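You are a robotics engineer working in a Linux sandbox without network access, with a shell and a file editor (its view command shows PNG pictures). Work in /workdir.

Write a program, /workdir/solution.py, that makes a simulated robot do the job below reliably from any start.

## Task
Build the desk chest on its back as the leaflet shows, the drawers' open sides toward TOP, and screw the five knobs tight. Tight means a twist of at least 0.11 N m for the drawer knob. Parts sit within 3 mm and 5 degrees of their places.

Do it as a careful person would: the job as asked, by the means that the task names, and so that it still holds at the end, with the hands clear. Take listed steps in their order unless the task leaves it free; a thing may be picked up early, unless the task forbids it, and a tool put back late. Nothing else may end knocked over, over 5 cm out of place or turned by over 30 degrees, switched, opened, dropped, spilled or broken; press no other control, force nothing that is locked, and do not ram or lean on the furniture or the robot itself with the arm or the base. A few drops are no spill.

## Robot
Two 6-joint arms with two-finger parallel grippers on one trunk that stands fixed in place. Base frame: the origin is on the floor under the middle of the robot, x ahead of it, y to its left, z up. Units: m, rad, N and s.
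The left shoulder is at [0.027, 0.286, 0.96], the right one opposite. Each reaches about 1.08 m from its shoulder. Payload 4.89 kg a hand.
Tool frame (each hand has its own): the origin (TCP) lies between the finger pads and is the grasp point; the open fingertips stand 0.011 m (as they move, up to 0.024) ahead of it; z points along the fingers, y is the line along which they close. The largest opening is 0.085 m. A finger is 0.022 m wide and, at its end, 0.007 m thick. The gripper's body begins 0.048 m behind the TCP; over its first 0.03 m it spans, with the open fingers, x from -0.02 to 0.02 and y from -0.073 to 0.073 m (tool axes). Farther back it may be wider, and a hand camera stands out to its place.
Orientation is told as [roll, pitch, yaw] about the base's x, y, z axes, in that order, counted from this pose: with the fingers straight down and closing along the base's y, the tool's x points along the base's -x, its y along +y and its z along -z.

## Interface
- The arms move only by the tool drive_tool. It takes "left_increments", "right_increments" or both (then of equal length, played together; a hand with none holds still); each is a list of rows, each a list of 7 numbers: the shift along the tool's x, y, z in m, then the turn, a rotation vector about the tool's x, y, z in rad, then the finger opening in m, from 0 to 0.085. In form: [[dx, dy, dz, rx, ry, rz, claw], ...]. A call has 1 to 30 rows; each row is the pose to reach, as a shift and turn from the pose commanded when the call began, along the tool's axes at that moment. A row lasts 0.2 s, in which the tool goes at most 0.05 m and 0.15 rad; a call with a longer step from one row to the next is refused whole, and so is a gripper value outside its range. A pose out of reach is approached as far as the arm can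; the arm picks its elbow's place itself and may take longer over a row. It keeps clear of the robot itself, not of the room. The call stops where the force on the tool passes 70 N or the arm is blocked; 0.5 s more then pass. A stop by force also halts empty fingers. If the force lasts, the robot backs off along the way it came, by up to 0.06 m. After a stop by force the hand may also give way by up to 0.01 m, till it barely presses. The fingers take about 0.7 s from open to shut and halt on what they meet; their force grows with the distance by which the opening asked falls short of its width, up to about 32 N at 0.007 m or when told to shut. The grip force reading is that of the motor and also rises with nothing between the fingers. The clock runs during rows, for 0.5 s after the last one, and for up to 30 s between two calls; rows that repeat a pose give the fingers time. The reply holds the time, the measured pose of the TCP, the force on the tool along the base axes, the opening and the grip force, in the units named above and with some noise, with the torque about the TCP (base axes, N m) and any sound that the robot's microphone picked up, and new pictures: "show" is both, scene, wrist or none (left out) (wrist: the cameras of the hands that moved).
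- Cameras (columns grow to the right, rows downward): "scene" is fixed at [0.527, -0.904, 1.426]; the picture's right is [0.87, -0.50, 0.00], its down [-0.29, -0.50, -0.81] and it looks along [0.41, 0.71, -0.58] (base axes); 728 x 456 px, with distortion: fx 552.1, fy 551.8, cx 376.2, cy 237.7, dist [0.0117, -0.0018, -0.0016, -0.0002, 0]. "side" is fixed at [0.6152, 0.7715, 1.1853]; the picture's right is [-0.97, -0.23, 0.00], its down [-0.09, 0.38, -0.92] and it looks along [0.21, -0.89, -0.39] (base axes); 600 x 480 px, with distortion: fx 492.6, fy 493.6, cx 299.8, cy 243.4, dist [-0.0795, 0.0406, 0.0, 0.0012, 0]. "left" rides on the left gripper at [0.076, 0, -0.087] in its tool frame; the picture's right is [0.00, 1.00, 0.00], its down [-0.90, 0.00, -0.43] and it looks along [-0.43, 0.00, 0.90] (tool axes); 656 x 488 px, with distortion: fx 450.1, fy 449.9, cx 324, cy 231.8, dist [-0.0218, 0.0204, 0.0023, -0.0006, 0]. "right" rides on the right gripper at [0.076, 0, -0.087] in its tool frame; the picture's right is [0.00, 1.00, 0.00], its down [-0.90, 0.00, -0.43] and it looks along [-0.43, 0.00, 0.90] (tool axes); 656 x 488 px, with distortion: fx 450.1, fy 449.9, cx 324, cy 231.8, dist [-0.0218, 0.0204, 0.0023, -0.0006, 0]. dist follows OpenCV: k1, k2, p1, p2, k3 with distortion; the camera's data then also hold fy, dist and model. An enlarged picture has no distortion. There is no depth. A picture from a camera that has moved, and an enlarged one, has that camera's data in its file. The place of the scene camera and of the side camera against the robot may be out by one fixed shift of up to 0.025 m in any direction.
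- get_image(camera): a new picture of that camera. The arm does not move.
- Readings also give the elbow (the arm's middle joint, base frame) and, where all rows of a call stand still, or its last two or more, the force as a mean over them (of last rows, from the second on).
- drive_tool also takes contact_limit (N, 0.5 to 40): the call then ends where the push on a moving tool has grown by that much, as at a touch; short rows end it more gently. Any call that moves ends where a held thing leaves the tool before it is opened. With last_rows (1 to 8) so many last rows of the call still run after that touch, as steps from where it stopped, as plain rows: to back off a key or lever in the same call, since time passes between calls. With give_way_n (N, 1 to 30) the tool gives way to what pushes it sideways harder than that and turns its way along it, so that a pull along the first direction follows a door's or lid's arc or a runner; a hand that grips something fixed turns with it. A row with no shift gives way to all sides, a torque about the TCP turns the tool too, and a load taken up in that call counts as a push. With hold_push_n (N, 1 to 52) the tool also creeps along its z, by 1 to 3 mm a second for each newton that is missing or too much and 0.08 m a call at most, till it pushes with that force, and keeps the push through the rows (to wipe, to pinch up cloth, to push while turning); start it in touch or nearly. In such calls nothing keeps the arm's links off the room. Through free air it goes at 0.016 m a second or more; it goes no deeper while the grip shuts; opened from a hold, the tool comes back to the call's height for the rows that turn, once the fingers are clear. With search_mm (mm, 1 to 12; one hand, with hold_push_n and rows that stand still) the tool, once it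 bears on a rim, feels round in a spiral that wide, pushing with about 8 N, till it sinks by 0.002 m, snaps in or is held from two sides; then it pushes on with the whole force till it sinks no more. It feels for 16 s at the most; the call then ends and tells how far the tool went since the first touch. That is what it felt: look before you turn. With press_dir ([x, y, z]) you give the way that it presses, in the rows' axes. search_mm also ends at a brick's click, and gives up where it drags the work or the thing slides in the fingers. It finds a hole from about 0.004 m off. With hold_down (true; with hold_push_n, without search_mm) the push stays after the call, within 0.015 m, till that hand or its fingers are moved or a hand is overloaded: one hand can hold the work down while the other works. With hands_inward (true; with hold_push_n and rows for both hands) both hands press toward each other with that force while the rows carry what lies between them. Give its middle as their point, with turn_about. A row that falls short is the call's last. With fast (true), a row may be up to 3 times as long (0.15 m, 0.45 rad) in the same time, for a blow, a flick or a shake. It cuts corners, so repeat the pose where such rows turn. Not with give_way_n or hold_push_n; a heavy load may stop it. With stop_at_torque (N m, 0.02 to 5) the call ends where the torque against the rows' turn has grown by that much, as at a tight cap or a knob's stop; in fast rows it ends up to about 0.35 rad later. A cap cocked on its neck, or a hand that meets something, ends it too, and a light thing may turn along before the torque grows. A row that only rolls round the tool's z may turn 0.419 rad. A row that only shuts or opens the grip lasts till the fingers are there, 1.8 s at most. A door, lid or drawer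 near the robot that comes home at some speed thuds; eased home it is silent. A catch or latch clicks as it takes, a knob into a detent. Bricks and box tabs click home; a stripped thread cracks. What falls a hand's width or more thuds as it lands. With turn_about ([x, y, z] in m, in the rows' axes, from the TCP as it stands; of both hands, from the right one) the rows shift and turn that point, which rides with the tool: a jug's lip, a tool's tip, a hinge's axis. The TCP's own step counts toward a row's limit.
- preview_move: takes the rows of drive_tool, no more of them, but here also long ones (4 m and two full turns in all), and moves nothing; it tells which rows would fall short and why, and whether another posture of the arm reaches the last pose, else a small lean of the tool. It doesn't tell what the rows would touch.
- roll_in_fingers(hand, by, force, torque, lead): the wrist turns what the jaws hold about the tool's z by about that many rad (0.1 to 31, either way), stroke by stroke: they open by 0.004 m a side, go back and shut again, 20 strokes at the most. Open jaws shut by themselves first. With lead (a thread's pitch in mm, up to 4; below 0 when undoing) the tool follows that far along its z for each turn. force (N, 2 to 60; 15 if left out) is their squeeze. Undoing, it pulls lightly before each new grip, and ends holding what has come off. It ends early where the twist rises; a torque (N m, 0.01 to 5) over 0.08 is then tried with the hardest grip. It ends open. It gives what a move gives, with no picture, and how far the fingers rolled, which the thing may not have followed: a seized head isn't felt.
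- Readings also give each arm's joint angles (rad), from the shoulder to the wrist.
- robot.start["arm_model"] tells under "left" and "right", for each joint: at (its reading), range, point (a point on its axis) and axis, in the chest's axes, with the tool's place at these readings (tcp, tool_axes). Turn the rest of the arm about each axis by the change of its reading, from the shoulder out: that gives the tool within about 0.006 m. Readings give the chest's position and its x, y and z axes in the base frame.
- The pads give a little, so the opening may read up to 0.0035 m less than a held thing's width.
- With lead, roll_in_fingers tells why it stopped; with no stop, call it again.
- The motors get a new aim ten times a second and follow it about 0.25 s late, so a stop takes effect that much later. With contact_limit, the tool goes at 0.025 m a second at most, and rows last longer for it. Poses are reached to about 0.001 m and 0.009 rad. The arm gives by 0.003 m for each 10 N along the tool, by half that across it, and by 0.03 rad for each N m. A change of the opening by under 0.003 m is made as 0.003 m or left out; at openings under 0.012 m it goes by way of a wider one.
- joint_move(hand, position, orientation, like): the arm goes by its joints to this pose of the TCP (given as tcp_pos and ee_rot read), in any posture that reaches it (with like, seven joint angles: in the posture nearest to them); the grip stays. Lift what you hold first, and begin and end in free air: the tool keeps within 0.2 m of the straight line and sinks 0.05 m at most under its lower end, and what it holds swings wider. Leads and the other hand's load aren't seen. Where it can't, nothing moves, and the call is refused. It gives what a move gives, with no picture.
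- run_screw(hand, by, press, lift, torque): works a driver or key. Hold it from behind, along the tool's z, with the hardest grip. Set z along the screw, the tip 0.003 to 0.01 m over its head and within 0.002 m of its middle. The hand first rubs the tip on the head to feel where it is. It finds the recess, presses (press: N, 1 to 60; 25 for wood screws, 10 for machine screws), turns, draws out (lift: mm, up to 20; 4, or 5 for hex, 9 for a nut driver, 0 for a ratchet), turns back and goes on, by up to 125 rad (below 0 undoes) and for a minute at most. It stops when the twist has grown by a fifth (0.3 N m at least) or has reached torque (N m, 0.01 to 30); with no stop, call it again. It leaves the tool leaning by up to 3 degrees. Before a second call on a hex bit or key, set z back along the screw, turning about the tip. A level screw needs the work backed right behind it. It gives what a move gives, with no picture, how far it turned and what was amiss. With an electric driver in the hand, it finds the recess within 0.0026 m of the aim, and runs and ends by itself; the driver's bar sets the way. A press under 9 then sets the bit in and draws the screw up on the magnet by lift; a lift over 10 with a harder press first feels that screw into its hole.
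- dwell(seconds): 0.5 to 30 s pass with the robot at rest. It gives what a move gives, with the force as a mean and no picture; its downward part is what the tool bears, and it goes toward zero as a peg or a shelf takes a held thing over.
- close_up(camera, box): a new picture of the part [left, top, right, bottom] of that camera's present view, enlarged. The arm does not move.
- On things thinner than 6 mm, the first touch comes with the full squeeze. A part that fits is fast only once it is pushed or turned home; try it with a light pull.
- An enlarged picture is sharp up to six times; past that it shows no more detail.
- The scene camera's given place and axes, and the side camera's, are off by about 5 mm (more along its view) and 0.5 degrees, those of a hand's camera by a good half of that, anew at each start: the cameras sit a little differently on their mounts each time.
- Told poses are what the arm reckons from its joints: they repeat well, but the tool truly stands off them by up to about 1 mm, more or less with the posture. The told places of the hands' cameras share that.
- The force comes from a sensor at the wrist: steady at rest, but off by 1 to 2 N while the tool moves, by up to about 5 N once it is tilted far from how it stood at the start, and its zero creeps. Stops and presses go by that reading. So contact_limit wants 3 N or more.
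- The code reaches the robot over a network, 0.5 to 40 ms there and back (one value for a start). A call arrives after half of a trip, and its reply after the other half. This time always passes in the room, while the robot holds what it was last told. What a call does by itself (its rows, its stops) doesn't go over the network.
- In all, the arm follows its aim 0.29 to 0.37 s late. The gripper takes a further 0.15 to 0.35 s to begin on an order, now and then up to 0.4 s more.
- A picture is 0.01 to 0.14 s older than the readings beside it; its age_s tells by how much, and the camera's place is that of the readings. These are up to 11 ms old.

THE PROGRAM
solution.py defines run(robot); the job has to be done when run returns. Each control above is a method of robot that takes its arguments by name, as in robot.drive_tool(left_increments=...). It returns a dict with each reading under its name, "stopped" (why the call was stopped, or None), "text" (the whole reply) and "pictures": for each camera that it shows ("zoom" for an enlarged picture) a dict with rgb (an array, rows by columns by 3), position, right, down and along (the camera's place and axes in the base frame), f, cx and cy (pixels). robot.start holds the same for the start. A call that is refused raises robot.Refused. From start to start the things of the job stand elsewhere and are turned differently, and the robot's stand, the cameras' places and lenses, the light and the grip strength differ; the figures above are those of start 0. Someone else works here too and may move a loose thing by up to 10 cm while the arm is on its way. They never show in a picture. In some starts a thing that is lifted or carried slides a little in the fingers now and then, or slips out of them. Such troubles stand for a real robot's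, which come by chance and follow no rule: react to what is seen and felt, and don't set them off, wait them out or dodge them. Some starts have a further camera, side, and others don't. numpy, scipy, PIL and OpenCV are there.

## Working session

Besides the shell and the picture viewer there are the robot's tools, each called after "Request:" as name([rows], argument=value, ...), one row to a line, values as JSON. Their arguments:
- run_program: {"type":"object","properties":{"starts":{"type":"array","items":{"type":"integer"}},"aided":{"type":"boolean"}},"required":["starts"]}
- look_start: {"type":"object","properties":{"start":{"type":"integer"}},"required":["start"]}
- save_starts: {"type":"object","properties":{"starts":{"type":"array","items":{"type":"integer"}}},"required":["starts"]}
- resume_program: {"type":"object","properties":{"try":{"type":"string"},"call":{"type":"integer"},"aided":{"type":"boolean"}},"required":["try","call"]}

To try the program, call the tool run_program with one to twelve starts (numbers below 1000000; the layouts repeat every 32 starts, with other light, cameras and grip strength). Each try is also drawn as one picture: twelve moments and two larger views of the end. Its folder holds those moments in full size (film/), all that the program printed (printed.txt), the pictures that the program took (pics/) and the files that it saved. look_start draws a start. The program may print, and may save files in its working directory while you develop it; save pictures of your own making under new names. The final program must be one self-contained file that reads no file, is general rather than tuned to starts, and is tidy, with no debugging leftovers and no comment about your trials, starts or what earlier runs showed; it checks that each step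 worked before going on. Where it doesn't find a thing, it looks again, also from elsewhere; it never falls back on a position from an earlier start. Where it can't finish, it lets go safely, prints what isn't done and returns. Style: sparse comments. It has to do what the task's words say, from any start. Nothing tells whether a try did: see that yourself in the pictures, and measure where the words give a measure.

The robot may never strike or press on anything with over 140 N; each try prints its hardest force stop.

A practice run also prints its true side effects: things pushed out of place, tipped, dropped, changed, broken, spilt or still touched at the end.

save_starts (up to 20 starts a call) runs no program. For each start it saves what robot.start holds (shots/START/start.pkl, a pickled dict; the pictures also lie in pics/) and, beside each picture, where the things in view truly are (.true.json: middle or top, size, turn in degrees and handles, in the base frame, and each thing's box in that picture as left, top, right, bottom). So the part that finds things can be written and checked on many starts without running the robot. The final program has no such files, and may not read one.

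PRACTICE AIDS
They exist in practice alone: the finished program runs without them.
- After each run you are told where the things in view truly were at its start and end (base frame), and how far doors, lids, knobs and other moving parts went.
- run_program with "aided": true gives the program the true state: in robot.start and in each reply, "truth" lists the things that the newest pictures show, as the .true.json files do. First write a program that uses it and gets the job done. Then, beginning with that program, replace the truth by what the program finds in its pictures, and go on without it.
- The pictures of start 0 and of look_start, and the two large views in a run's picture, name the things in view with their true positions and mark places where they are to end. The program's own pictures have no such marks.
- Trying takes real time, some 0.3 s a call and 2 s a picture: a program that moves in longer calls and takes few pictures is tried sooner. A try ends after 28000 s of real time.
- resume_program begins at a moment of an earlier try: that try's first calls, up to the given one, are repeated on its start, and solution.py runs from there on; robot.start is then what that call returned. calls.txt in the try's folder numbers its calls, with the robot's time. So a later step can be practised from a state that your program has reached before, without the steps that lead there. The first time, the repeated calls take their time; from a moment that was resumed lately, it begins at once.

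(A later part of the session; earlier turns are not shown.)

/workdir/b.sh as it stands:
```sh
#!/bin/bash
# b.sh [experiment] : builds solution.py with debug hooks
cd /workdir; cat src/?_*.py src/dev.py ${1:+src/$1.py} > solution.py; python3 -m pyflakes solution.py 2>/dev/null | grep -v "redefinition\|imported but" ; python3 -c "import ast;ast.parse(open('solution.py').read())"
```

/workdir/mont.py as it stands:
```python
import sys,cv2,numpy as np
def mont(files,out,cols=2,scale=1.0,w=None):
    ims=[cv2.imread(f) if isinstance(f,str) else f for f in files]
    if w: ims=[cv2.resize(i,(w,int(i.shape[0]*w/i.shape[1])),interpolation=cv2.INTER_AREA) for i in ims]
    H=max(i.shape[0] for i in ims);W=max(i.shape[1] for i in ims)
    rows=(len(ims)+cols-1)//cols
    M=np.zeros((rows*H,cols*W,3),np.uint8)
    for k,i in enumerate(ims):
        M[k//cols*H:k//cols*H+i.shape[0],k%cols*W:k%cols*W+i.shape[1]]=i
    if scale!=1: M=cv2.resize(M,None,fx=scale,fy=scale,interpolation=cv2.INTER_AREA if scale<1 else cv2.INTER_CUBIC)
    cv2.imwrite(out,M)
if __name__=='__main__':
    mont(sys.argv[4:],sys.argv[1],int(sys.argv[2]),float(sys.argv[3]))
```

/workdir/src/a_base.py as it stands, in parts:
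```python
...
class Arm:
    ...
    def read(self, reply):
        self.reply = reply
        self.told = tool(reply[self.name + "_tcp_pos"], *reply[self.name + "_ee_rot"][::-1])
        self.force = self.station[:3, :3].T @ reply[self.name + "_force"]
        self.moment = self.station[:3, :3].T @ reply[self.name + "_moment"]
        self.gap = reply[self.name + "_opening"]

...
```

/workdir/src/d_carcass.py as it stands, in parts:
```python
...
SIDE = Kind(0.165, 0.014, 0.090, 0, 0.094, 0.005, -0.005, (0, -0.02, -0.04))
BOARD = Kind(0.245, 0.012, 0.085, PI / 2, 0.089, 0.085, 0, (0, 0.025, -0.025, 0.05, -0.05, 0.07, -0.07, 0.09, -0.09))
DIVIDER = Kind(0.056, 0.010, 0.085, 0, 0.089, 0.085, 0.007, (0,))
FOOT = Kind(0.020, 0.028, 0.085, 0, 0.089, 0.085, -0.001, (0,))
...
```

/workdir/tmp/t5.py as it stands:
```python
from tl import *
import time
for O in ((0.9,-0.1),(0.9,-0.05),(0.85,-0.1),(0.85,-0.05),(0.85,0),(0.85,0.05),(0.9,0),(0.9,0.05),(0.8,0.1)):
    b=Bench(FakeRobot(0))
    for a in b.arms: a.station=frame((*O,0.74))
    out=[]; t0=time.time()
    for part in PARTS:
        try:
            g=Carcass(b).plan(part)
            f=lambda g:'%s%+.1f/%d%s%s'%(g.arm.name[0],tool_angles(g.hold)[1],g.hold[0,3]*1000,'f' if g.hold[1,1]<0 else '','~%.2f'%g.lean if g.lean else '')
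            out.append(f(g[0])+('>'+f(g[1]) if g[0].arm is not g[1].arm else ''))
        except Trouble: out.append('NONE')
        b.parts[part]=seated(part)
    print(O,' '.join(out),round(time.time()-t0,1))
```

Request:
run_program(starts=[1,2,3,5,6,7,8,9,12,13], aided=true)

```text
start 1: the program ran to its end; ended at 1580 s after 715 calls; force stops 0; side effects: none; picture: runs/023_start1/film.png
truly, at the start (base frame, m): chest side middle [0.739, 0.32, 0.789], turned 90.0 degrees; chest side middle [0.739, 0.265, 0.789], turned -90.0 degrees; chest top middle [0.91, 0.22, 0.787], turned -90.0 degrees; chest shelf middle [0.96, 0.22, 0.787], turned -90.0 degrees; chest floor middle [0.86, 0.22, 0.787], turned -90.0 degrees; drawer divider middle [0.785, 0.21, 0.786], turned -90.0 degrees; drawer divider middle [0.785, 0.158, 0.786], turned -90.0 degrees; drawer divider middle [0.785, 0.106, 0.786], turned -90.0 degrees; chest foot middle [0.69, 0.195, 0.787], turned -90.0 degrees; chest foot middle [0.69, 0.125, 0.787], turned -90.0 degrees; small drawer middle [0.693, -0.07, 0.787], turned 165.0 degrees; small drawer middle [0.651, -0.451, 0.787], turned -63.0 degrees; small drawer middle [0.858, -0.515, 0.787], turned 99.0 degrees; wide drawer middle [0.92, -0.416, 0.787], turned 11.0 degrees; wide drawer middle [1.019, -0.565, 0.787], turned 165.0 degrees; drawer knob middle [0.71, -0.202, 0.751], turned -125.0 degrees
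truly, at the end (base frame, m): chest side middle [0.849, 0.023, 0.79], turned 90.0 degrees; chest side middle [0.849, -0.224, 0.79], turned -90.0 degrees; chest top middle [0.781, -0.101, 0.792], turned -90.0 degrees; chest shelf middle [0.844, -0.101, 0.792], turned -90.0 degrees; chest floor middle [0.907, -0.101, 0.792], turned -90.0 degrees; drawer divider middle [0.875, -0.101, 0.792], turned -90.0 degrees; drawer divider middle [0.812, -0.06, 0.792], turned -90.0 degrees; drawer divider middle [0.812, -0.141, 0.792], turned -90.0 degrees; chest foot middle [0.936, 0.023, 0.792], turned -90.0 degrees; chest foot middle [0.935, -0.224, 0.792], turned -89.0 degrees; small drawer middle [0.812, -0.101, 0.797], turned -90.0 degrees; small drawer middle [0.812, -0.019, 0.797], turned -90.0 degrees; small drawer middle [0.812, -0.182, 0.797], turned -90.0 degrees; wide drawer middle [0.875, -0.162, 0.797], turned -90.0 degrees; wide drawer middle [0.875, -0.04, 0.797], turned -90.0 degrees; drawer knob middle [0.812, -0.019, 0.847], turned 39.0 degrees

start 2: the program ran to its end; ended at 1579 s after 700 calls; force stops 0; side effects: none; picture: runs/023_start2/film.png
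truly, at the start (base frame, m): chest side middle [0.74, 0.37, 0.789], turned 90.0 degrees; chest side middle [0.739, 0.315, 0.789], turned -90.0 degrees; chest top middle [0.91, 0.27, 0.787], turned -90.0 degrees; chest shelf middle [0.96, 0.27, 0.787], turned -90.0 degrees; chest floor middle [0.86, 0.27, 0.787], turned -90.0 degrees; drawer divider middle [0.785, 0.26, 0.786], turned -90.0 degrees; drawer divider middle [0.785, 0.208, 0.786], turned -90.0 degrees; drawer divider middle [0.785, 0.156, 0.786], turned -90.0 degrees; chest foot middle [0.69, 0.245, 0.787], turned -90.0 degrees; chest foot middle [0.69, 0.175, 0.787], turned -90.0 degrees; small drawer middle [1.027, -0.236, 0.787], turned -10.0 degrees; small drawer middle [1.047, -0.357, 0.787], turned 55.0 degrees; small drawer middle [0.718, -0.328, 0.787], turned -80.0 degrees; wide drawer middle [0.996, -0.524, 0.787], turned 45.0 degrees; wide drawer middle [0.877, -0.308, 0.787], turned -97.0 degrees; drawer knob middle [0.64, -0.094, 0.751], turned -127.0 degrees
truly, at the end (base frame, m): chest side middle [0.849, 0.073, 0.79], turned 90.0 degrees; chest side middle [0.848, -0.174, 0.79], turned -90.0 degrees; chest top middle [0.781, -0.05, 0.792], turned -90.0 degrees; chest shelf middle [0.845, -0.05, 0.792], turned -90.0 degrees; chest floor middle [0.907, -0.051, 0.792], turned -90.0 degrees; drawer divider middle [0.876, -0.05, 0.792], turned -90.0 degrees; drawer divider middle [0.813, -0.01, 0.792], turned -90.0 degrees; drawer divider middle [0.813, -0.09, 0.792], turned -90.0 degrees; chest foot middle [0.936, 0.073, 0.792], turned -90.0 degrees; chest foot middle [0.935, -0.174, 0.792], turned -90.0 degrees; small drawer middle [0.812, -0.131, 0.797], turned -92.0 degrees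; small drawer middle [0.812, -0.05, 0.797], turned -90.0 degrees; small drawer middle [0.813, 0.031, 0.797], turned -90.0 degrees; wide drawer middle [0.875, -0.111, 0.797], turned -90.0 degrees; wide drawer middle [0.876, 0.011, 0.797], turned -90.0 degrees; drawer knob middle [0.876, 0.011, 0.847], turned -34.0 degrees

start 3: the program ran to its end; ended at 1570 s after 720 calls; force stops 0; side effects: none; picture: runs/023_start3/film.png
truly, at the start (base frame, m): chest side middle [0.74, 0.37, 0.789], turned 90.0 degrees; chest side middle [0.739, 0.315, 0.789], turned -90.0 degrees; chest top middle [0.91, 0.27, 0.787], turned -90.0 degrees; chest shelf middle [0.96, 0.27, 0.787], turned -90.0 degrees; chest floor middle [0.86, 0.27, 0.787], turned -90.0 degrees; drawer divider middle [0.785, 0.26, 0.786], turned -90.0 degrees; drawer divider middle [0.785, 0.208, 0.786], turned -90.0 degrees; drawer divider middle [0.785, 0.156, 0.786], turned -90.0 degrees; chest foot middle [0.69, 0.245, 0.787], turned -90.0 degrees; chest foot middle [0.69, 0.175, 0.787], turned -90.0 degrees; small drawer middle [1.055, -0.276, 0.787], turned -30.0 degrees; small drawer middle [0.683, -0.185, 0.787], turned -32.0 degrees; small drawer middle [0.746, -0.351, 0.787], turned 91.0 degrees; wide drawer middle [0.891, -0.299, 0.787], turned -16.0 degrees; wide drawer middle [0.778, -0.437, 0.787], turned -172.0 degrees; drawer knob middle [0.768, -0.238, 0.751], turned -70.0 degrees
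truly, at the end (base frame, m): chest side middle [0.85, 0.073, 0.79], turned 90.0 degrees; chest side middle [0.849, -0.175, 0.79], turned -90.0 degrees; chest top middle [0.782, -0.051, 0.792], turned -90.0 degrees; chest shelf middle [0.845, -0.051, 0.792], turned -90.0 degrees; chest floor middle [0.908, -0.051, 0.792], turned -90.0 degrees; drawer divider middle [0.876, -0.051, 0.792], turned -90.0 degrees; drawer divider middle [0.813, -0.01, 0.792], turned -91.0 degrees; drawer divider middle [0.813, -0.091, 0.792], turned -91.0 degrees; chest foot middle [0.936, 0.072, 0.792], turned -90.0 degrees; chest foot middle [0.935, -0.175, 0.792], turned -90.0 degrees; small drawer middle [0.813, -0.132, 0.797], turned -91.0 degrees; small drawer middle [0.814, 0.03, 0.797], turned -91.0 degrees; small drawer middle [0.813, -0.051, 0.797], turned -91.0 degrees; wide drawer middle [0.876, -0.112, 0.797], turned -90.0 degrees; wide drawer middle [0.877, 0.009, 0.797], turned -90.0 degrees; drawer knob middle [0.814, 0.03, 0.847], turned 78.0 degrees

start 5: the program ran to its end; ended at 1669 s after 775 calls; force stops 0; side effects: none; picture: runs/023_start5/film.png
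truly, at the start (base frame, m): chest side middle [0.79, 0.37, 0.789], turned 90.0 degrees; chest side middle [0.789, 0.315, 0.789], turned -90.0 degrees; chest top middle [0.96, 0.27, 0.787], turned -90.0 degrees; chest shelf middle [1.01, 0.27, 0.787], turned -90.0 degrees; chest floor middle [0.91, 0.27, 0.787], turned -90.0 degrees; drawer divider middle [0.835, 0.26, 0.786], turned -90.0 degrees; drawer divider middle [0.835, 0.208, 0.786], turned -90.0 degrees; drawer divider middle [0.835, 0.156, 0.786], turned -90.0 degrees; chest foot middle [0.74, 0.245, 0.787], turned -90.0 degrees; chest foot middle [0.74, 0.175, 0.787], turned -90.0 degrees; small drawer middle [0.787, -0.391, 0.787], turned -109.0 degrees; small drawer middle [0.886, -0.292, 0.787], turned 127.0 degrees; small drawer middle [0.721, -0.239, 0.787], turned 94.0 degrees; wide drawer middle [1.062, -0.293, 0.787], turned -96.0 degrees; wide drawer middle [1.127, -0.492, 0.787], turned -180.0 degrees; drawer knob middle [0.714, -0.547, 0.751], turned 76.0 degrees
truly, at the end (base frame, m): chest side middle [0.901, 0.073, 0.79], turned 90.0 degrees; chest side middle [0.899, -0.174, 0.79], turned -90.0 degrees; chest top middle [0.832, -0.05, 0.792], turned -90.0 degrees; chest shelf middle [0.896, -0.051, 0.792], turned -90.0 degrees; chest floor middle [0.959, -0.051, 0.792], turned -90.0 degrees; drawer divider middle [0.927, -0.051, 0.792], turned -90.0 degrees; drawer divider middle [0.864, -0.01, 0.792], turned -90.0 degrees; drawer divider middle [0.863, -0.091, 0.792], turned -91.0 degrees; chest foot middle [0.987, 0.072, 0.792], turned -90.0 degrees; chest foot middle [0.986, -0.175, 0.792], turned -90.0 degrees; small drawer middle [0.864, -0.051, 0.797], turned -91.0 degrees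; small drawer middle [0.864, -0.131, 0.797], turned -92.0 degrees; small drawer middle [0.865, 0.03, 0.797], turned -92.0 degrees; wide drawer middle [0.927, -0.112, 0.797], turned -91.0 degrees; wide drawer middle [0.928, 0.01, 0.797], turned -91.0 degrees; drawer knob middle [0.865, 0.03, 0.847], turned -176.0 degrees

start 6: the program ran to its end; ended at 639 s after 394 calls; force stops 0; side effects: none; picture: runs/023_start6/film.png
truly, at the start (base frame, m): chest side middle [0.74, 0.42, 0.789], turned 90.0 degrees; chest side middle [0.739, 0.365, 0.789], turned -90.0 degrees; chest top middle [0.91, 0.32, 0.787], turned -90.0 degrees; chest shelf middle [0.96, 0.32, 0.787], turned -90.0 degrees; chest floor middle [0.86, 0.32, 0.787], turned -90.0 degrees; drawer divider middle [0.785, 0.31, 0.786], turned -90.0 degrees; drawer divider middle [0.785, 0.258, 0.786], turned -90.0 degrees; drawer divider middle [0.785, 0.206, 0.786], turned -90.0 degrees; chest foot middle [0.69, 0.295, 0.787], turned -90.0 degrees; chest foot middle [0.69, 0.225, 0.787], turned -90.0 degrees; small drawer middle [0.678, -0.018, 0.787], turned -74.0 degrees; small drawer middle [0.926, -0.513, 0.787], turned -70.0 degrees; small drawer middle [0.785, -0.491, 0.787], turned -45.0 degrees; wide drawer middle [0.731, -0.238, 0.787], turned -24.0 degrees; wide drawer middle [0.926, -0.304, 0.787], turned 125.0 degrees; drawer knob middle [0.827, -0.231, 0.751], turned -13.0 degrees
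truly, at the end (base frame, m): chest side middle [0.849, 0.124, 0.79], turned 90.0 degrees; chest side middle [0.849, -0.124, 0.79], turned -90.0 degrees; chest top middle [0.781, 0.0, 0.792], turned -90.0 degrees; chest shelf middle [0.844, 0.0, 0.792], turned -90.0 degrees; chest floor middle [0.907, 0.0, 0.792], turned -90.0 degrees; drawer divider middle [0.875, 0.0, 0.792], turned -90.0 degrees; drawer divider middle [0.812, 0.04, 0.792], turned -90.0 degrees; drawer divider middle [0.813, -0.04, 0.792], turned -90.0 degrees; chest foot middle [0.936, 0.123, 0.792], turned -90.0 degrees; chest foot middle [0.935, -0.124, 0.792], turned -90.0 degrees; small drawer middle [0.812, 0.0, 0.797], turned -90.0 degrees; small drawer middle [0.812, -0.081, 0.797], turned -90.0 degrees; small drawer middle [0.813, 0.08, 0.797], turned -90.0 degrees; wide drawer middle [0.875, 0.061, 0.797], turned -90.0 degrees; wide drawer middle [0.876, -0.061, 0.797], turned -90.0 degrees; drawer knob middle [0.827, -0.231, 0.751], turned -13.0 degrees
FAIL the left arm stopped: stopped in row 5 (left hand): the held thing left the tool; the commanded pose is now the measured one

start 7: the program ran to its end; ended at 579 s after 335 calls; force stops 0; side effects: none; picture: runs/023_start7/film.png
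truly, at the start (base frame, m): chest side middle [0.74, 0.37, 0.789], turned 90.0 degrees; chest side middle [0.739, 0.315, 0.789], turned -90.0 degrees; chest top middle [0.91, 0.27, 0.787], turned -90.0 degrees; chest shelf middle [0.96, 0.27, 0.787], turned -90.0 degrees; chest floor middle [0.86, 0.27, 0.787], turned -90.0 degrees; drawer divider middle [0.785, 0.26, 0.786], turned -90.0 degrees; drawer divider middle [0.785, 0.208, 0.786], turned -90.0 degrees; drawer divider middle [0.785, 0.156, 0.786], turned -90.0 degrees; chest foot middle [0.69, 0.245, 0.787], turned -90.0 degrees; chest foot middle [0.69, 0.175, 0.787], turned -90.0 degrees; small drawer middle [1.019, -0.145, 0.787], turned -86.0 degrees; small drawer middle [0.742, -0.41, 0.787], turned -163.0 degrees; small drawer middle [0.83, -0.512, 0.787], turned -73.0 degrees; wide drawer middle [0.912, -0.29, 0.787], turned 156.0 degrees; wide drawer middle [1.039, -0.443, 0.787], turned 18.0 degrees; drawer knob middle [0.684, -0.001, 0.751], turned -88.0 degrees
truly, at the end (base frame, m): chest side middle [0.849, 0.074, 0.79], turned 90.0 degrees; chest side middle [0.849, -0.174, 0.79], turned -90.0 degrees; chest top middle [0.781, -0.051, 0.792], turned -90.0 degrees; chest shelf middle [0.844, -0.051, 0.792], turned -90.0 degrees; chest floor middle [0.907, -0.051, 0.792], turned -90.0 degrees; drawer divider middle [0.875, -0.051, 0.792], turned -90.0 degrees; drawer divider middle [0.813, -0.01, 0.792], turned -90.0 degrees; drawer divider middle [0.812, -0.091, 0.792], turned -90.0 degrees; chest foot middle [0.936, 0.073, 0.792], turned -90.0 degrees; chest foot middle [0.936, -0.174, 0.792], turned -90.0 degrees; small drawer middle [1.019, -0.145, 0.787], turned -86.0 degrees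; small drawer middle [0.813, 0.031, 0.797], turned -90.0 degrees; small drawer middle [0.812, -0.05, 0.797], turned -90.0 degrees; wide drawer middle [0.876, 0.01, 0.797], turned -91.0 degrees; wide drawer middle [0.673, -0.478, 0.765], turned -117.0 degrees; drawer knob middle [0.684, -0.001, 0.751], turned -88.0 degrees
FAIL the right arm stopped: stopped in row 27 (right hand): the held thing left the tool; the commanded pose is now the measured one

start 8: the program ran to its end; ended at 292 s after 174 calls; force stops 0; side effects: none; picture: runs/023_start8/film.png
truly, at the start (base frame, m): chest side middle [0.74, 0.32, 0.789], turned 90.0 degrees; chest side middle [0.739, 0.265, 0.789], turned -90.0 degrees; chest top middle [0.91, 0.22, 0.787], turned -90.0 degrees; chest shelf middle [0.96, 0.22, 0.787], turned -90.0 degrees; chest floor middle [0.86, 0.22, 0.787], turned -90.0 degrees; drawer divider middle [0.785, 0.21, 0.786], turned -90.0 degrees; drawer divider middle [0.785, 0.158, 0.786], turned -90.0 degrees; drawer divider middle [0.785, 0.106, 0.786], turned -90.0 degrees; chest foot middle [0.69, 0.195, 0.787], turned -90.0 degrees; chest foot middle [0.69, 0.125, 0.787], turned -90.0 degrees; small drawer middle [1.012, -0.58, 0.787], turned -56.0 degrees; small drawer middle [0.691, -0.423, 0.787], turned 25.0 degrees; small drawer middle [0.8, -0.639, 0.787], turned -92.0 degrees; wide drawer middle [0.996, -0.308, 0.787], turned -177.0 degrees; wide drawer middle [1.119, -0.372, 0.787], turned -57.0 degrees; drawer knob middle [0.93, -0.366, 0.751], turned -86.0 degrees
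truly, at the end (base frame, m): chest side middle [0.849, 0.023, 0.79], turned 90.0 degrees; chest side middle [0.849, -0.224, 0.79], turned -90.0 degrees; chest top middle [0.781, -0.101, 0.792], turned -90.0 degrees; chest shelf middle [0.844, -0.101, 0.792], turned -90.0 degrees; chest floor middle [0.907, -0.101, 0.792], turned -90.0 degrees; drawer divider middle [0.785, 0.21, 0.786], turned -90.0 degrees; drawer divider middle [0.794, 0.071, 0.782], turned -90.0 degrees; drawer divider middle [0.812, -0.141, 0.792], turned -90.0 degrees; chest foot middle [0.69, 0.195, 0.787], turned -90.0 degrees; chest foot middle [0.69, 0.125, 0.787], turned -90.0 degrees; small drawer middle [1.012, -0.58, 0.787], turned -56.0 degrees; small drawer middle [0.691, -0.423, 0.787], turned 25.0 degrees; small drawer middle [0.8, -0.639, 0.787], turned -92.0 degrees; wide drawer middle [0.996, -0.308, 0.787], turned -177.0 degrees; wide drawer middle [1.119, -0.372, 0.787], turned -57.0 degrees; drawer knob middle [0.93, -0.366, 0.751], turned -86.0 degrees
FAIL the left arm stopped: stopped in row 5 (left hand): the held thing left the tool; the commanded pose is now the measured one

start 9: the program ran to its end; ended at 395 s after 247 calls; force stops 0; side effects: none; picture: runs/023_start9/film.png
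truly, at the start (base frame, m): chest side middle [0.74, 0.47, 0.789], turned 90.0 degrees; chest side middle [0.739, 0.415, 0.789], turned -90.0 degrees; chest top middle [0.91, 0.37, 0.787], turned -90.0 degrees; chest shelf middle [0.96, 0.37, 0.787], turned -90.0 degrees; chest floor middle [0.86, 0.37, 0.787], turned -90.0 degrees; drawer divider middle [0.785, 0.36, 0.786], turned -90.0 degrees; drawer divider middle [0.785, 0.308, 0.786], turned -90.0 degrees; drawer divider middle [0.785, 0.256, 0.786], turned -90.0 degrees; chest foot middle [0.69, 0.345, 0.787], turned -90.0 degrees; chest foot middle [0.69, 0.275, 0.787], turned -90.0 degrees; small drawer middle [0.696, -0.26, 0.787], turned 66.0 degrees; small drawer middle [0.801, -0.199, 0.787], turned 155.0 degrees; small drawer middle [0.809, -0.475, 0.787], turned -118.0 degrees; wide drawer middle [1.065, -0.126, 0.787], turned 96.0 degrees; wide drawer middle [0.993, -0.331, 0.787], turned 157.0 degrees; drawer knob middle [0.719, -0.356, 0.751], turned 122.0 degrees
truly, at the end (base frame, m): chest side middle [0.849, 0.173, 0.79], turned 90.0 degrees; chest side middle [0.849, -0.074, 0.79], turned -90.0 degrees; chest top middle [0.781, 0.05, 0.792], turned -90.0 degrees; chest shelf middle [0.844, 0.049, 0.792], turned -90.0 degrees; chest floor middle [0.907, 0.05, 0.792], turned -90.0 degrees; drawer divider middle [0.875, 0.05, 0.792], turned -90.0 degrees; drawer divider middle [0.812, 0.09, 0.792], turned -90.0 degrees; drawer divider middle [0.813, 0.009, 0.792], turned -90.0 degrees; chest foot middle [0.936, 0.173, 0.792], turned -90.0 degrees; chest foot middle [0.935, -0.074, 0.792], turned -90.0 degrees; small drawer middle [0.644, -0.299, 0.787], turned 65.0 degrees; small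 drawer middle [0.801, -0.199, 0.787], turned 155.0 degrees; small drawer middle [0.809, -0.475, 0.787], turned -118.0 degrees; wide drawer middle [1.065, -0.126, 0.787], turned 96.0 degrees; wide drawer middle [0.993, -0.331, 0.787], turned 157.0 degrees; drawer knob middle [0.719, -0.356, 0.751], turned 122.0 degrees
FAIL the drawer is no longer where it was

start 12: the program ran to its end; ended at 193 s after 123 calls; force stops 0; side effects: none; picture: runs/023_start12/film.png
truly, at the start (base frame, m): chest side middle [0.74, 0.37, 0.789], turned 90.0 degrees; chest side middle [0.739, 0.315, 0.789], turned -90.0 degrees; chest top middle [0.91, 0.27, 0.787], turned -90.0 degrees; chest shelf middle [0.96, 0.27, 0.787], turned -90.0 degrees; chest floor middle [0.86, 0.27, 0.787], turned -90.0 degrees; drawer divider middle [0.785, 0.26, 0.786], turned -90.0 degrees; drawer divider middle [0.785, 0.208, 0.786], turned -90.0 degrees; drawer divider middle [0.785, 0.156, 0.786], turned -90.0 degrees; chest foot middle [0.69, 0.245, 0.787], turned -90.0 degrees; chest foot middle [0.69, 0.175, 0.787], turned -90.0 degrees; small drawer middle [0.682, -0.163, 0.787], turned 160.0 degrees; small drawer middle [0.859, -0.322, 0.787], turned -25.0 degrees; small drawer middle [0.826, -0.481, 0.787], turned 55.0 degrees; wide drawer middle [1.0, -0.278, 0.787], turned 91.0 degrees; wide drawer middle [1.01, -0.452, 0.787], turned -129.0 degrees; drawer knob middle [0.696, -0.09, 0.751], turned -8.0 degrees
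truly, at the end (base frame, m): chest side middle [0.849, 0.074, 0.79], turned 90.0 degrees; chest side middle [0.85, -0.173, 0.79], turned -90.0 degrees; chest top middle [0.782, -0.05, 0.792], turned -90.0 degrees; chest shelf middle [0.872, 0.269, 0.764], turned -90.0 degrees; chest floor middle [0.908, -0.05, 0.792], turned -90.0 degrees; drawer divider middle [0.785, 0.26, 0.786], turned -90.0 degrees; drawer divider middle [0.785, 0.208, 0.786], turned -90.0 degrees; drawer divider middle [0.785, 0.156, 0.786], turned -90.0 degrees; chest foot middle [0.69, 0.245, 0.787], turned -90.0 degrees; chest foot middle [0.69, 0.175, 0.787], turned -90.0 degrees; small drawer middle [0.682, -0.163, 0.787], turned 160.0 degrees; small drawer middle [0.859, -0.322, 0.787], turned -25.0 degrees; small drawer middle [0.826, -0.481, 0.787], turned 55.0 degrees; wide drawer middle [1.0, -0.278, 0.787], turned 91.0 degrees; wide drawer middle [1.01, -0.452, 0.787], turned -129.0 degrees; drawer knob middle [0.696, -0.09, 0.751], turned -8.0 degrees
FAIL the left arm stopped: stopped in row 5 (left hand): the held thing left the tool; the commanded pose is now the measured one

start 13: the program ran to its end; ended at 1571 s after 711 calls; force stops 0; side effects: none; picture: runs/023_start13/film.png
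truly, at the start (base frame, m): chest side middle [0.74, 0.37, 0.789], turned 90.0 degrees; chest side middle [0.739, 0.315, 0.789], turned -90.0 degrees; chest top middle [0.91, 0.27, 0.787], turned -90.0 degrees; chest shelf middle [0.96, 0.27, 0.787], turned -90.0 degrees; chest floor middle [0.86, 0.27, 0.787], turned -90.0 degrees; drawer divider middle [0.785, 0.26, 0.786], turned -90.0 degrees; drawer divider middle [0.785, 0.208, 0.786], turned -90.0 degrees; drawer divider middle [0.785, 0.156, 0.786], turned -90.0 degrees; chest foot middle [0.69, 0.245, 0.787], turned -90.0 degrees; chest foot middle [0.69, 0.175, 0.787], turned -90.0 degrees; small drawer middle [0.84, -0.379, 0.787], turned -90.0 degrees; small drawer middle [0.786, -0.588, 0.787], turned -91.0 degrees; small drawer middle [0.678, -0.442, 0.787], turned -134.0 degrees; wide drawer middle [0.995, -0.257, 0.787], turned -29.0 degrees; wide drawer middle [1.008, -0.458, 0.787], turned -93.0 degrees; drawer knob middle [0.653, -0.021, 0.751], turned 92.0 degrees
truly, at the end (base frame, m): chest side middle [0.85, 0.073, 0.79], turned 90.0 degrees; chest side middle [0.848, -0.174, 0.79], turned -90.0 degrees; chest top middle [0.781, -0.05, 0.792], turned -90.0 degrees; chest shelf middle [0.845, -0.051, 0.792], turned -90.0 degrees; chest floor middle [0.908, -0.051, 0.792], turned -90.0 degrees; drawer divider middle [0.876, -0.051, 0.792], turned -91.0 degrees; drawer divider middle [0.813, -0.01, 0.792], turned -91.0 degrees; drawer divider middle [0.812, -0.091, 0.792], turned -91.0 degrees; chest foot middle [0.936, 0.073, 0.792], turned -90.0 degrees; chest foot middle [0.935, -0.174, 0.792], turned -90.0 degrees; small drawer middle [0.813, -0.131, 0.797], turned -92.0 degrees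; small drawer middle [0.813, -0.051, 0.797], turned -92.0 degrees; small drawer middle [0.814, 0.031, 0.797], turned -92.0 degrees; wide drawer middle [0.876, -0.112, 0.797], turned -91.0 degrees; wide drawer middle [0.877, 0.01, 0.797], turned -91.0 degrees; drawer knob middle [0.877, 0.01, 0.847], turned -177.0 degrees
```

```bash
cd /workdir; for d in runs/023*; do echo $d $(tail -1 $d/calls.txt) $(grep -c "^DONE" $d/log.txt) $(cat $d/printed.txt | cut -c1-200); done
```

```text
runs/023_start1 715 1579.6 s drive_tool 20
runs/023_start12 123 193.2 s get_image 4 FAIL the left arm stopped: stopped in row 5 (left hand): the held thing left the tool; the commanded pose is now the measured one
runs/023_start13 711 1571.2 s drive_tool 20
runs/023_start2 700 1579.2 s drive_tool 20
runs/023_start3 720 1569.6 s drive_tool 20
runs/023_start5 775 1669.1 s drive_tool 20
runs/023_start6 394 639.2 s get_image 15 FAIL the left arm stopped: stopped in row 5 (left hand): the held thing left the tool; the commanded pose is now the measured one
runs/023_start7 335 579.4 s get_image 13 FAIL the right arm stopped: stopped in row 27 (right hand): the held thing left the tool; the commanded pose is now the measured one
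runs/023_start8 174 291.7 s get_image 6 FAIL the left arm stopped: stopped in row 5 (left hand): the held thing left the tool; the commanded pose is now the measured one
runs/023_start9 247 395.0 s get_image 10 FAIL the drawer is no longer where it was
```

```bash
cd /workdir; for s in 6 7 8 12; do echo == $s; grep -B7 "^FAIL" runs/023_start$s/log.txt | cut -c1-200 | grep -v "^FAIL"; done; python3 mont.py tmp/a.png 2 0.9 runs/023_start{6,7,8,12}/fail.png
```

```text
== 6
  387 l t631 11 [-0.1513  0.055   0.0765] [-0.52  0.   -0.  ] e [ 0.2  1.  -0.6  0.4  3.8  1.9] F [ 0.5 -0.3  0.1] M [0.04 0.06 0.  ] g 0.0439 m0.185  
NOTE knob take 0.771 T[-0.1515  0.0532  0.    ][0. 0. 0.] T[-0.1515  0.054   0.    ][0. 0. 0.]
  389 l t632 1 [-0.1513  0.0535  0.0668] [-0.52  0.   -0.  ] e [ 0.2  0.3 -0.3  0.4  3.8  1.9] F [ 0.4 -0.1 -0.1] M [-0.    0.05  0.  ] g 0.0439 m0.186  
  390 l t634 8 [-0.1511  0.0535  0.032 ] [-0.52  0.   -0.  ] e [ 0.4  0.3 -0.1  0.4  3.8  1.9] F [ 0.2 -0.2 -0. ] M [ 0.04  0.03 -0.01] g 0.0439 m0.190  
  391 l t636 1 [-0.1511  0.0535  0.0321] [-0.52  0.   -0.  ] e [ 0.5  0.3 -0.   0.4  3.8  1.9] F [ 0.1  0.  -0. ] M [0.04 0.02 0.  ] g 0.0228 m0.190  
  392 l t638 5 [-0.1512  0.0536  0.0515] [-0.52  0.   -0.  ] e [ 0.4  0.4 -0.6  0.4  3.8  1.9] F [ 0.2  0.1 -1.4] M [-0.01  0.02 -0.01] g 0.0228 m0.188  
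  393 l t639 28 [-0.147   0.0533  0.2001] [-0.45  0.    0.  ] e [ -172.     -8.3    49.1     3.2     1.9 -2737.9] F [ 0.1  0.  -0.4] M [ 0.01  0.   -0.01] g 0.0 m0.151 stopped in row 5 (left hand): th
== 7
  328 r t566 12 [ 0.1887 -0.3923  0.131 ] [ 0.32 -0.5   0.  ] e [ 0.   0.3 -0.4  3.2 -2.5  0.5] F [ 0.6 -0.   1.1] M [-0.01  0.15  0.02] g 0.074 m0.044  
NOTE take 0.783 T[ 0.1889 -0.3928  0.085 ][0.   0.   0.32] T[ 0.1885 -0.3926  0.085 ][0.   0.   0.32]
  330 r t567 1 [ 0.1893 -0.3922  0.126 ] [ 0.32 -0.5   0.  ] e [ 0.3  0.6 -0.4  4.2 -0.1  1.4] F [0.6 0.7 1.2] M [-0.08  0.16 -0.02] g 0.074 m0.044  
  331 r t569 7 [ 0.1891 -0.3922  0.0916] [ 0.32 -0.5   0.  ] e [ 0.1  0.6  0.2  2.6 -0.6  0.5] F [1.  0.1 0.4] M [-0.    0.14  0.01] g 0.074 m0.047  
  332 r t572 1 [ 0.1891 -0.3921  0.0916] [ 0.32 -0.5   0.  ] e [ 0.1  0.6  0.2  3.7 -1.3  1. ] F [0.8 0.3 0.5] M [-0.01  0.12 -0.01] g 0.05 m0.047  
  333 r t573 5 [ 0.1895 -0.3925  0.1111] [ 0.32 -0.5   0.  ] e [ 0.5  0.2 -0.3  3.7 -1.3  1. ] F [ 1.1  0.1 -0.7] M [0.01 0.14 0.  ] g 0.05 m0.045  
  334 r t579 35 [-0.1208 -0.4738  0.2003] [-2.31 -0.5   0.  ] e [ 69.6  26.2  78.8  -1.   -3.8 831.6] F [1.6 0.6 1. ] M [-0.01  0.18 -0.05] g 0.0095 m0.142 stopped in row 27 (right hand): the held thi
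== 8
  167 r t280 10 [-0.3391 -0.3698  0.3025] [-0.11  0.01  0.  ] e [-0.7 -0.4  2.4  3.6  6.5  0.4] F [ 0.5 -1.5  0.3] M [ 0.2   0.12 -0.02] g 0.03 m0.351  
  168 l t284 13 [-0.0639  0.2576  0.1308] [ 0.  -0.2  0. ] e [ 0.1 -0.4 -0.2  3.4 -0.4  1.6] F [-0.5  0.7  0.3] M [-0.13 -0.03 -0.02] g 0.0293 m0.188  
  169 l t286 7 [-0.0638  0.2576  0.0954] [ 0.  -0.2  0. ] e [ 0.2 -0.4 -0.6  3.4  1.6  1.6] F [-0.7  0.4  0.4] M [-0.09 -0.07 -0.  ] g 0.0293 m0.193  
  170 l t287 1 [-0.0638  0.2576  0.0954] [ 0.  -0.2  0. ] e [ 0.2 -0.4 -0.6  3.4  1.6  1.7] F [-0.8  0.5  0.2] M [-0.1 -0.1  0. ] g 0.0099 m0.193  
  171 l t289 4 [-0.0639  0.2576  0.1133] [ 0.  -0.2  0. ] e [ 0.1 -0.4 -0.7  3.4  1.6  1.6] F [-0.4  0.4 -1. ] M [-0.09 -0.04 -0.02] g 0.0099 m0.190  
  172 l t290 3 [-0.0638  0.258   0.199 ] [ 0.  -0.2  0. ] e [ 0.2 -0.  -1.   3.4  1.6  1.6] F [-0.7  0.8 -0.8] M [-0.16 -0.09 -0.04] g 0.0099 m0.170  
  173 l t292 6 [-0.0425  0.0844  0.2005] [ 0.   -0.2   0.01] e [-5.7 43.9 -0.9  5.4  0.   2. ] F [-0.3  0.4 -0.1] M [-0.09 -0.02 -0.01] g 0.0 m0.075 stopped in row 5 (left hand): the held thing left t
== 12
DONE top left [0. 0.] left -0.1 [ 0.5  0.1 -0.7] yaw -90.0 tilt 0
PART shelf
  118 l t187 18 [0.1106 0.3203 0.1235] [ 1.57  0.3  -0.  ] e [-0.4  0.3 -0.5  2.4 -0.4 -4.6] F [-0.4 -2.2  1. ] M [ 0.34 -0.06  0.  ] g 0.0324 m0.012  
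  119 l t189 7 [0.1107 0.3205 0.0892] [ 1.57  0.3  -0.  ] e [-0.3  0.5  0.2 -3.6 -0.4  3.4] F [-0.9 -1.4  1.1] M [ 0.27 -0.12  0.03] g 0.0324 m0.017  
  120 l t190 1 [0.1108 0.3207 0.0883] [ 1.57  0.3  -0.  ] e [-0.2  0.6 -0.7 -3.6 -0.4  1.4] F [-0.5 -1.9  1.5] M [ 0.34 -0.1  -0.03] g 0.012 m0.017  
  121 l t192 4 [0.1106 0.3205 0.1066] [ 1.57  0.3  -0.  ] e [-0.4  0.5 -0.4 -3.6 -0.4  3.4] F [-0.9 -1.9 -1.6] M [ 0.27 -0.12  0.03] g 0.012 m0.015  
  122 l t193 5 [0.0505 0.32   0.1869] [ 1.57  0.3  -0.  ] e [ -0.5   0.  -13.1  -3.6  -4.2   2.6] F [-0.6 -2.1  0.7] M [ 0.32 -0.05  0.  ] g 0.0 m0.059 stopped in row 5 (left hand): the held thing lef
```

View /workdir/tmp/a.png

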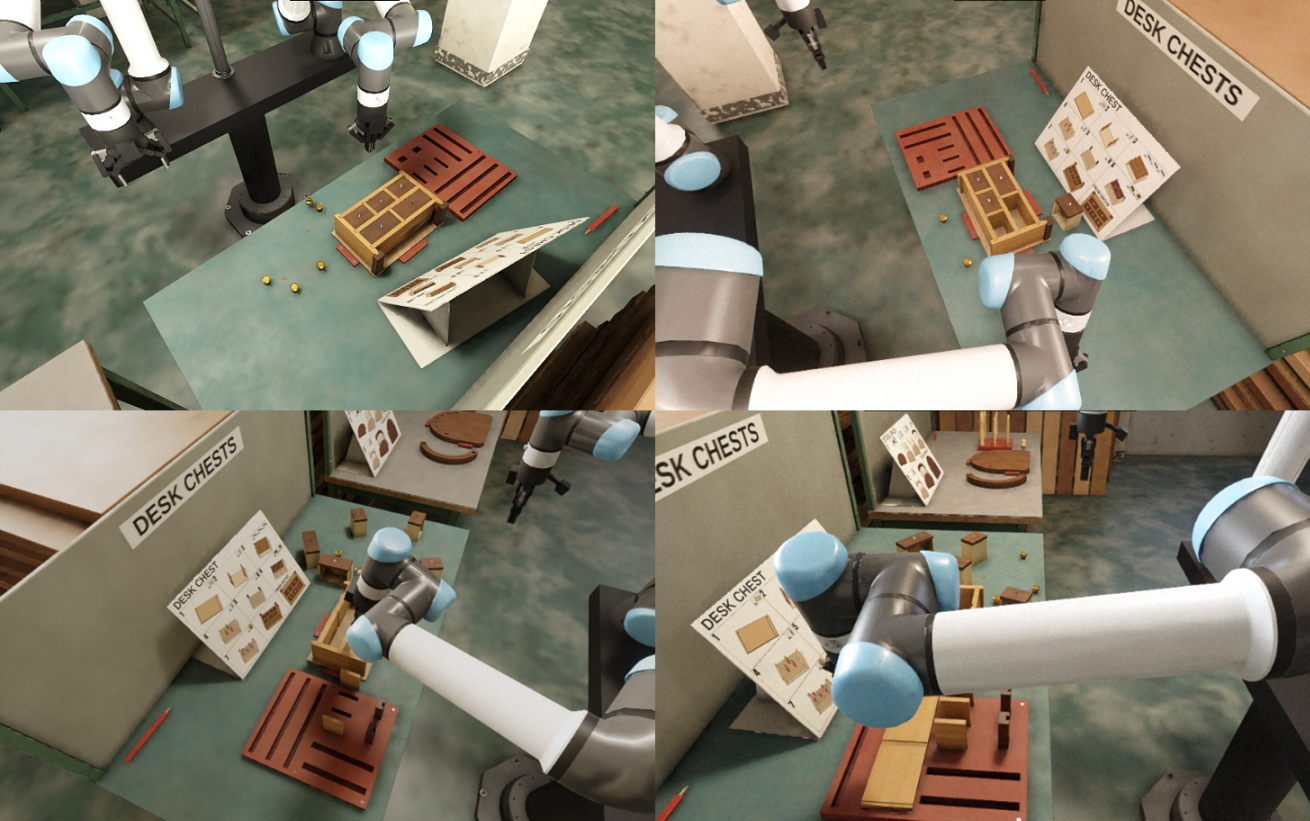

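```bash
cd /workdir && python3 - <<'E'
import re
for s in (6,7,8,12):
    l=open(f'runs/023_start{s}/log.txt').read().strip().split('\n')[-1]
    T=eval(l); T=T if isinstance(T,list) else T['things']
    for t in T:
        if t['tilt'] or (s==6 and 'knob' in t['name']): print(s,t)
E
for d in runs/023*; do echo $d; grep "^OVER\|^HELD drawer\|in hand" $d/log.txt | python3 -c "
import sys,re
for l in sys.stdin:
    if 'in hand' in l:
        v=[float(x) for x in re.findall(r'-?\d+\.\d*',l)]
        if abs(v[0])>1.3 or abs(v[2])>1.5 or v[1]<0.4: print('  ',l.strip())
        continue
    m=re.search(r'truth-belief \[(.*?)\] yaw (\S+) tilt (\S+)',l)
    if not m: print('  ?',l.strip()[:60]); continue
    v=[float(x) for x in m.group(1).split()]
    if max(map(abs,v))>2.4 or float(m.group(3)): print('  ',l.strip()[:170])
"; grep "^DONE" $d/log.txt | grep -v "\[0. 0.\]\|knob" ; grep -c "NOTE set" $d/log.txt; done
```

```text
6 {'name': 'chest side', 'centre': [0.849, 0.124, 0.79], 'size': [0.014, 0.165, 0.09], 'yaw': 90.0, 'tilt': 180, 'foot_top_z': [0.745, 0.835]}
6 {'name': 'drawer knob', 'centre': [0.827, -0.231, 0.751], 'size': [0.023, 0.023, 0.023], 'yaw': -13.0, 'tilt': 0, 'foot_top_z': [0.74, 0.763]}
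7 {'name': 'chest side', 'centre': [0.849, 0.074, 0.79], 'size': [0.014, 0.165, 0.09], 'yaw': 90.0, 'tilt': 180, 'foot_top_z': [0.745, 0.835]}
7 {'name': 'wide drawer', 'centre': [0.673, -0.478, 0.765], 'size': [0.11, 0.05, 0.094], 'yaw': -117.0, 'tilt': 90, 'foot_top_z': [0.74, 0.79]}
8 {'name': 'chest side', 'centre': [0.849, 0.023, 0.79], 'size': [0.014, 0.165, 0.09], 'yaw': 90.0, 'tilt': 180, 'foot_top_z': [0.745, 0.835]}
12 {'name': 'chest side', 'centre': [0.849, 0.074, 0.79], 'size': [0.014, 0.165, 0.09], 'yaw': 90.0, 'tilt': 180, 'foot_top_z': [0.745, 0.835]}
12 {'name': 'chest shelf', 'centre': [0.872, 0.269, 0.764], 'size': [0.245, 0.012, 0.085], 'yaw': -90.0, 'tilt': 90, 'foot_top_z': [0.758, 0.77]}
runs/023_start1
   OVER left side left hold [ 0.0002  0.     -0.0048] [ 0.  -0.1  0. ] truth-belief [ 0.4 -0.3  0.9] yaw 90.0 tilt 180
   OVER right foot right hold [ 0.0002  0.     -0.0011] [ 0.  -0.2  0. ] truth-belief [0.9 1.6 0.1] yaw -90.0 tilt 1
   HELD drawer T[0.0011 0.     0.0046][ 0.  -0.1  0. ] truth-belief [-0.6 -1.5 -1.2] yaw -90.0 tilt 1 belief yaw -89.9
   NOTE in hand 0.634 0.640 [3.15 0.   0.  ]
   NOTE in hand 0.006 0.880 [ 2.85 -0.    0.  ]
   NOTE in hand 0.594 0.792 [2.65 0.   0.  ]
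   NOTE in hand 0.373 0.615 [2.35 0.   0.  ]
DONE drawer right [0.  1.5] left 0.4 [ 0.2  1.  -0.4] yaw -90.0 tilt 0
18
runs/023_start12
   OVER right side left hold [-0.0205  0.     -0.0053] [ 0.   -0.49  0.  ] truth-belief [-0.3  0.6 -0.6] yaw -90.0 tilt 1
   OVER left side left hold [-0.0002  0.     -0.0051] [ 0.  -0.1  0. ] truth-belief [ 0.2  0.1 -0.7] yaw 90.0 tilt 180
0
runs/023_start13
   OVER left side left hold [-0.0005  0.     -0.0043] [ 0.  -0.1  0. ] truth-belief [-2.4  0.2 -0.5] yaw 90.0 tilt 180
   HELD drawer T[-0.      0.      0.0029][0.   0.01 0.  ] truth-belief [-0.5  0.8 -0.7] yaw -90.0 tilt 1 belief yaw -89.9
DONE right side left [1.5 0. ] left 0.0 [ 0.5 -0.  -0. ] yaw -90.0 tilt 0
5
runs/023_start2
   OVER left side left hold [-0.0017  0.     -0.0045] [ 0.  -0.1  0. ] truth-belief [-0.7  0.7  0.6] yaw 90.0 tilt 180
   NOTE in hand -0.139 0.680 [2.35 0.   0.  ]
   NOTE in hand -0.306 0.727 [ 2.65 -0.    0.  ]
   NOTE in hand 0.326 0.625 [2.7 0.  0. ]
   NOTE in hand 0.844 0.720 [3.2 0.  0. ]
5
runs/023_start3
   OVER left side left hold [ 0.0005  0.     -0.0055] [ 0.  -0.1  0. ] truth-belief [-1.3 -0.1  0.6] yaw 90.0 tilt 180
   OVER left divider left hold [0.     0.     0.0067] [ 0.  -0.1  0. ] truth-belief [-1.1 -0.   0.7] yaw -90.0 tilt 1
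   OVER lower divider left hold [0.0002 0.     0.0072] [ 0.  -0.3  0. ] truth-belief [-2.1  0.5  0.4] yaw -90.0 tilt 1
   OVER right foot right hold [ 0.0002  0.     -0.0008] [ 0.  -0.2  0. ] truth-belief [-1.8  0.7  0.6] yaw -90.0 tilt 1
   NOTE in hand -0.014 0.560 [-1.85  0.    0.  ]
   NOTE in hand 0.611 0.538 [-2.35  0.    0.  ]
DONE left side left [1.5 0. ] left -0.7 [-0.2  0.9  0.1] yaw 90.0 tilt 180
DONE right divider left [1.5 0. ] left -0.4 [ 0.1 -0.1 -0.5] yaw -90.0 tilt 0
DONE drawer right [-1.5  0. ] left -0.2 [-0.9 -0.3 -0.3] yaw -90.0 tilt 0
14
runs/023_start5
   OVER left side left hold [ 0.0013  0.     -0.0045] [ 0.  -0.2  0. ] truth-belief [-1.9 -0.8  1.4] yaw 90.0 tilt 180
   OVER shelf left hold [0.0255 0.     0.0002] [0.  0.5 0. ] truth-belief [-0.5 -0.4  1.7] yaw -90.0 tilt 1
   OVER lower divider left hold [-0.0008  0.      0.007 ] [ 0.  -0.5  0. ] truth-belief [-2.2 -0.9  1. ] yaw -90.0 tilt 1
   HELD drawer T[ 0.0021 -0.0058  0.0266][-1.22  0.6   0.  ] truth-belief [ 0.   1.6 -1. ] yaw -180.0 tilt 1 belief yaw -179.7
   NOTE in hand 0.600 0.542 [-2.15  0.   -0.  ]
   NOTE in hand 0.670 0.720 [-2. -0. -0.]
DONE right side left [1.5 0. ] left 0.4 [-0.7 -0.6  1.8] yaw -90.0 tilt 0
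DONE right divider left [1.5 0. ] left 0.1 [-0.9 -0.7  1.2] yaw -90.0 tilt 0
DONE left divider left [1.5 0. ] left -0.1 [-0.1 -0.7  1.1] yaw -90.0 tilt 0
8
runs/023_start6
   OVER left side left hold [ 0.0002  0.     -0.0051] [ 0.  -0.1  0. ] truth-belief [-0.4  1.2  0.2] yaw 90.0 tilt 180
   OVER top left hold [ 0.0002  0.     -0.0001] [0. 0. 0.] truth-belief [-0.3  1.2 -0.6] yaw -90.0 tilt 1
   OVER shelf left hold [ 0.0005  0.     -0.0001] [0.  0.2 0. ] truth-belief [ 0.3  1.4 -0.1] yaw -90.0 tilt 1
   OVER left divider left hold [0.0002 0.     0.0069] [ 0.  -0.1  0. ] truth-belief [-0.5  0.7 -0.4] yaw -90.0 tilt 1
   OVER lower divider left hold [0.0001 0.     0.0068] [ 0.  -0.2  0. ] truth-belief [-0.6  0.4 -0.2] yaw -90.0 tilt 1
DONE right divider left [1.5 0. ] left -0.3 [ 1.1  0.6 -0.9] yaw -90.0 tilt 0
0
runs/023_start7
   OVER left side left hold [-0.0007  0.     -0.005 ] [ 0.  -0.1  0. ] truth-belief [ 0.8  0.3 -0.2] yaw 90.0 tilt 180
   OVER left divider left hold [-0.     0.     0.007] [ 0.  -0.1  0. ] truth-belief [ 0.8 -0.5  0.3] yaw -90.0 tilt 1
   OVER right foot right hold [ 0.0005  0.     -0.0018] [ 0.  -0.2  0. ] truth-belief [-0.3 -0.1 -0.6] yaw -90.0 tilt 1
   OVER left foot left hold [ 0.0003  0.     -0.0014] [ 0.  -0.3  0. ] truth-belief [1.3 0.2 0.8] yaw -90.0 tilt 1
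   HELD drawer T[-0.0009  0.      0.0062][0.  0.4 0. ] truth-belief [-0.6 -0.1 -3.1] yaw -90.0 tilt 2 belief yaw -89.9
DONE floor left [1.5 0. ] left -0.0 [1.9 0.6 0.2] yaw -90.0 tilt 0
DONE top left [1.5 0. ] left -0.5 [0.9 0.8 0. ] yaw -90.0 tilt 0
0
runs/023_start8
   OVER left side left hold [ 0.      0.     -0.0053] [ 0.  -0.1  0. ] truth-belief [0.3 0.  0.3] yaw 90.0 tilt 180
   OVER right divider right hold [-0.0003  0.      0.0057] [ 0.  -0.2  0. ] truth-belief [-1.2  0.5 -9.9] yaw -90.0 tilt 0
DONE floor left [1.5 0. ] left 0.4 [ 2.4 -0.3  0.5] yaw -90.0 tilt 0
0
runs/023_start9
   OVER right side left hold [-0.0002  0.     -0.0053] [ 0.  -0.3  0. ] truth-belief [-1.   0.5  0.6] yaw -90.0 tilt 1
   OVER left side left hold [-0.0004  0.     -0.0053] [ 0. -0.  0.] truth-belief [-0.5  0.3  0.4] yaw 90.0 tilt 180
0
```

```bash
cd /workdir && cp src/d_carcass.py tmp/d_carcass_v1.py && sed -i 's/BOARD = Kind(0.245, 0.012, 0.085, PI \/ 2, 0.089, 0.085, 0,/BOARD = Kind(0.245, 0.012, 0.085, PI \/ 2, 0.089, 0.085, -0.022,/; s/DIVIDER = Kind(0.056, 0.010, 0.085, 0, 0.089, 0.085, 0.007,/DIVIDER = Kind(0.056, 0.010, 0.085, 0, 0.089, 0.085, -0.008,/' src/d_carcass.py && python3 tmp/t5.py 2>&1 | cut -c1-260 | tail -8; sed 's/^        state(b, .carcass.)/        state(b, "carcass"); return/' src/x3.py > src/x4.py; ./b.sh x4
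```

```text
(0.9, -0.05) l-0.6/-40 l-0.2/0 l-0.4/25f~0.05>r+0.8/-70f l+0.3/0 l+0.6/0~0.16 l-0.4/0 l-0.2/0 l-0.5/0 r-0.4/0 l-0.5/0 1.8
(0.85, -0.1) r-0.4/-20 l-0.1/0 l+0.8/25~0.05 l+0.2/0 l+0.5/0 r-0.2/0 l-0.2/0 l-0.4/0 r-0.2/0 l-0.4/0 1.9
(0.85, -0.05) l-0.5/-20 l-0.1/0 l+0.7/25~0.05 l+0.1/0 l+0.3/0 l-0.2/0 l-0.1/0 l-0.3/0 r-0.2/0 l-0.3/0 1.8
(0.85, 0) l-0.4/0 l-0.1/0 l+0.6/0~0.05 l+0.0/0 l+0.2/0 l-0.1/0 l-0.1/0 l-0.2/0 r-0.3/0 l-0.3/0 1.8
(0.85, 0.05) l-0.3/0 l+0.0/0 l+0.3/25 l+0.0/0 l+0.1/0 l-0.1/0 l+0.0/0 l-0.2/0 r-0.4/0 l-0.2/0 1.8
(0.9, 0) l-0.5/-20 l-0.2/0 NONE l+0.2/0 l+0.4/25~0.13 l-0.3/0 l-0.1/0 l-0.4/0 r-0.4/0 l-0.4/0 1.7
(0.9, 0.05) l-0.4/-20 l-0.1/0 l+0.8/70~0.05 l+0.1/0 l+0.3/0~0.13 l-0.2/0 l-0.1/0 l-0.3/0 r-0.6/0 l-0.4/0 1.8
(0.8, 0.1) l-0.1/0 l+0.0/0 l+0.1/0 l+0.0/0 l+0.0/0 l+0.0/0 l+0.0/0 l+0.0/0 l-0.3/0 l-0.1/0 2.0
```

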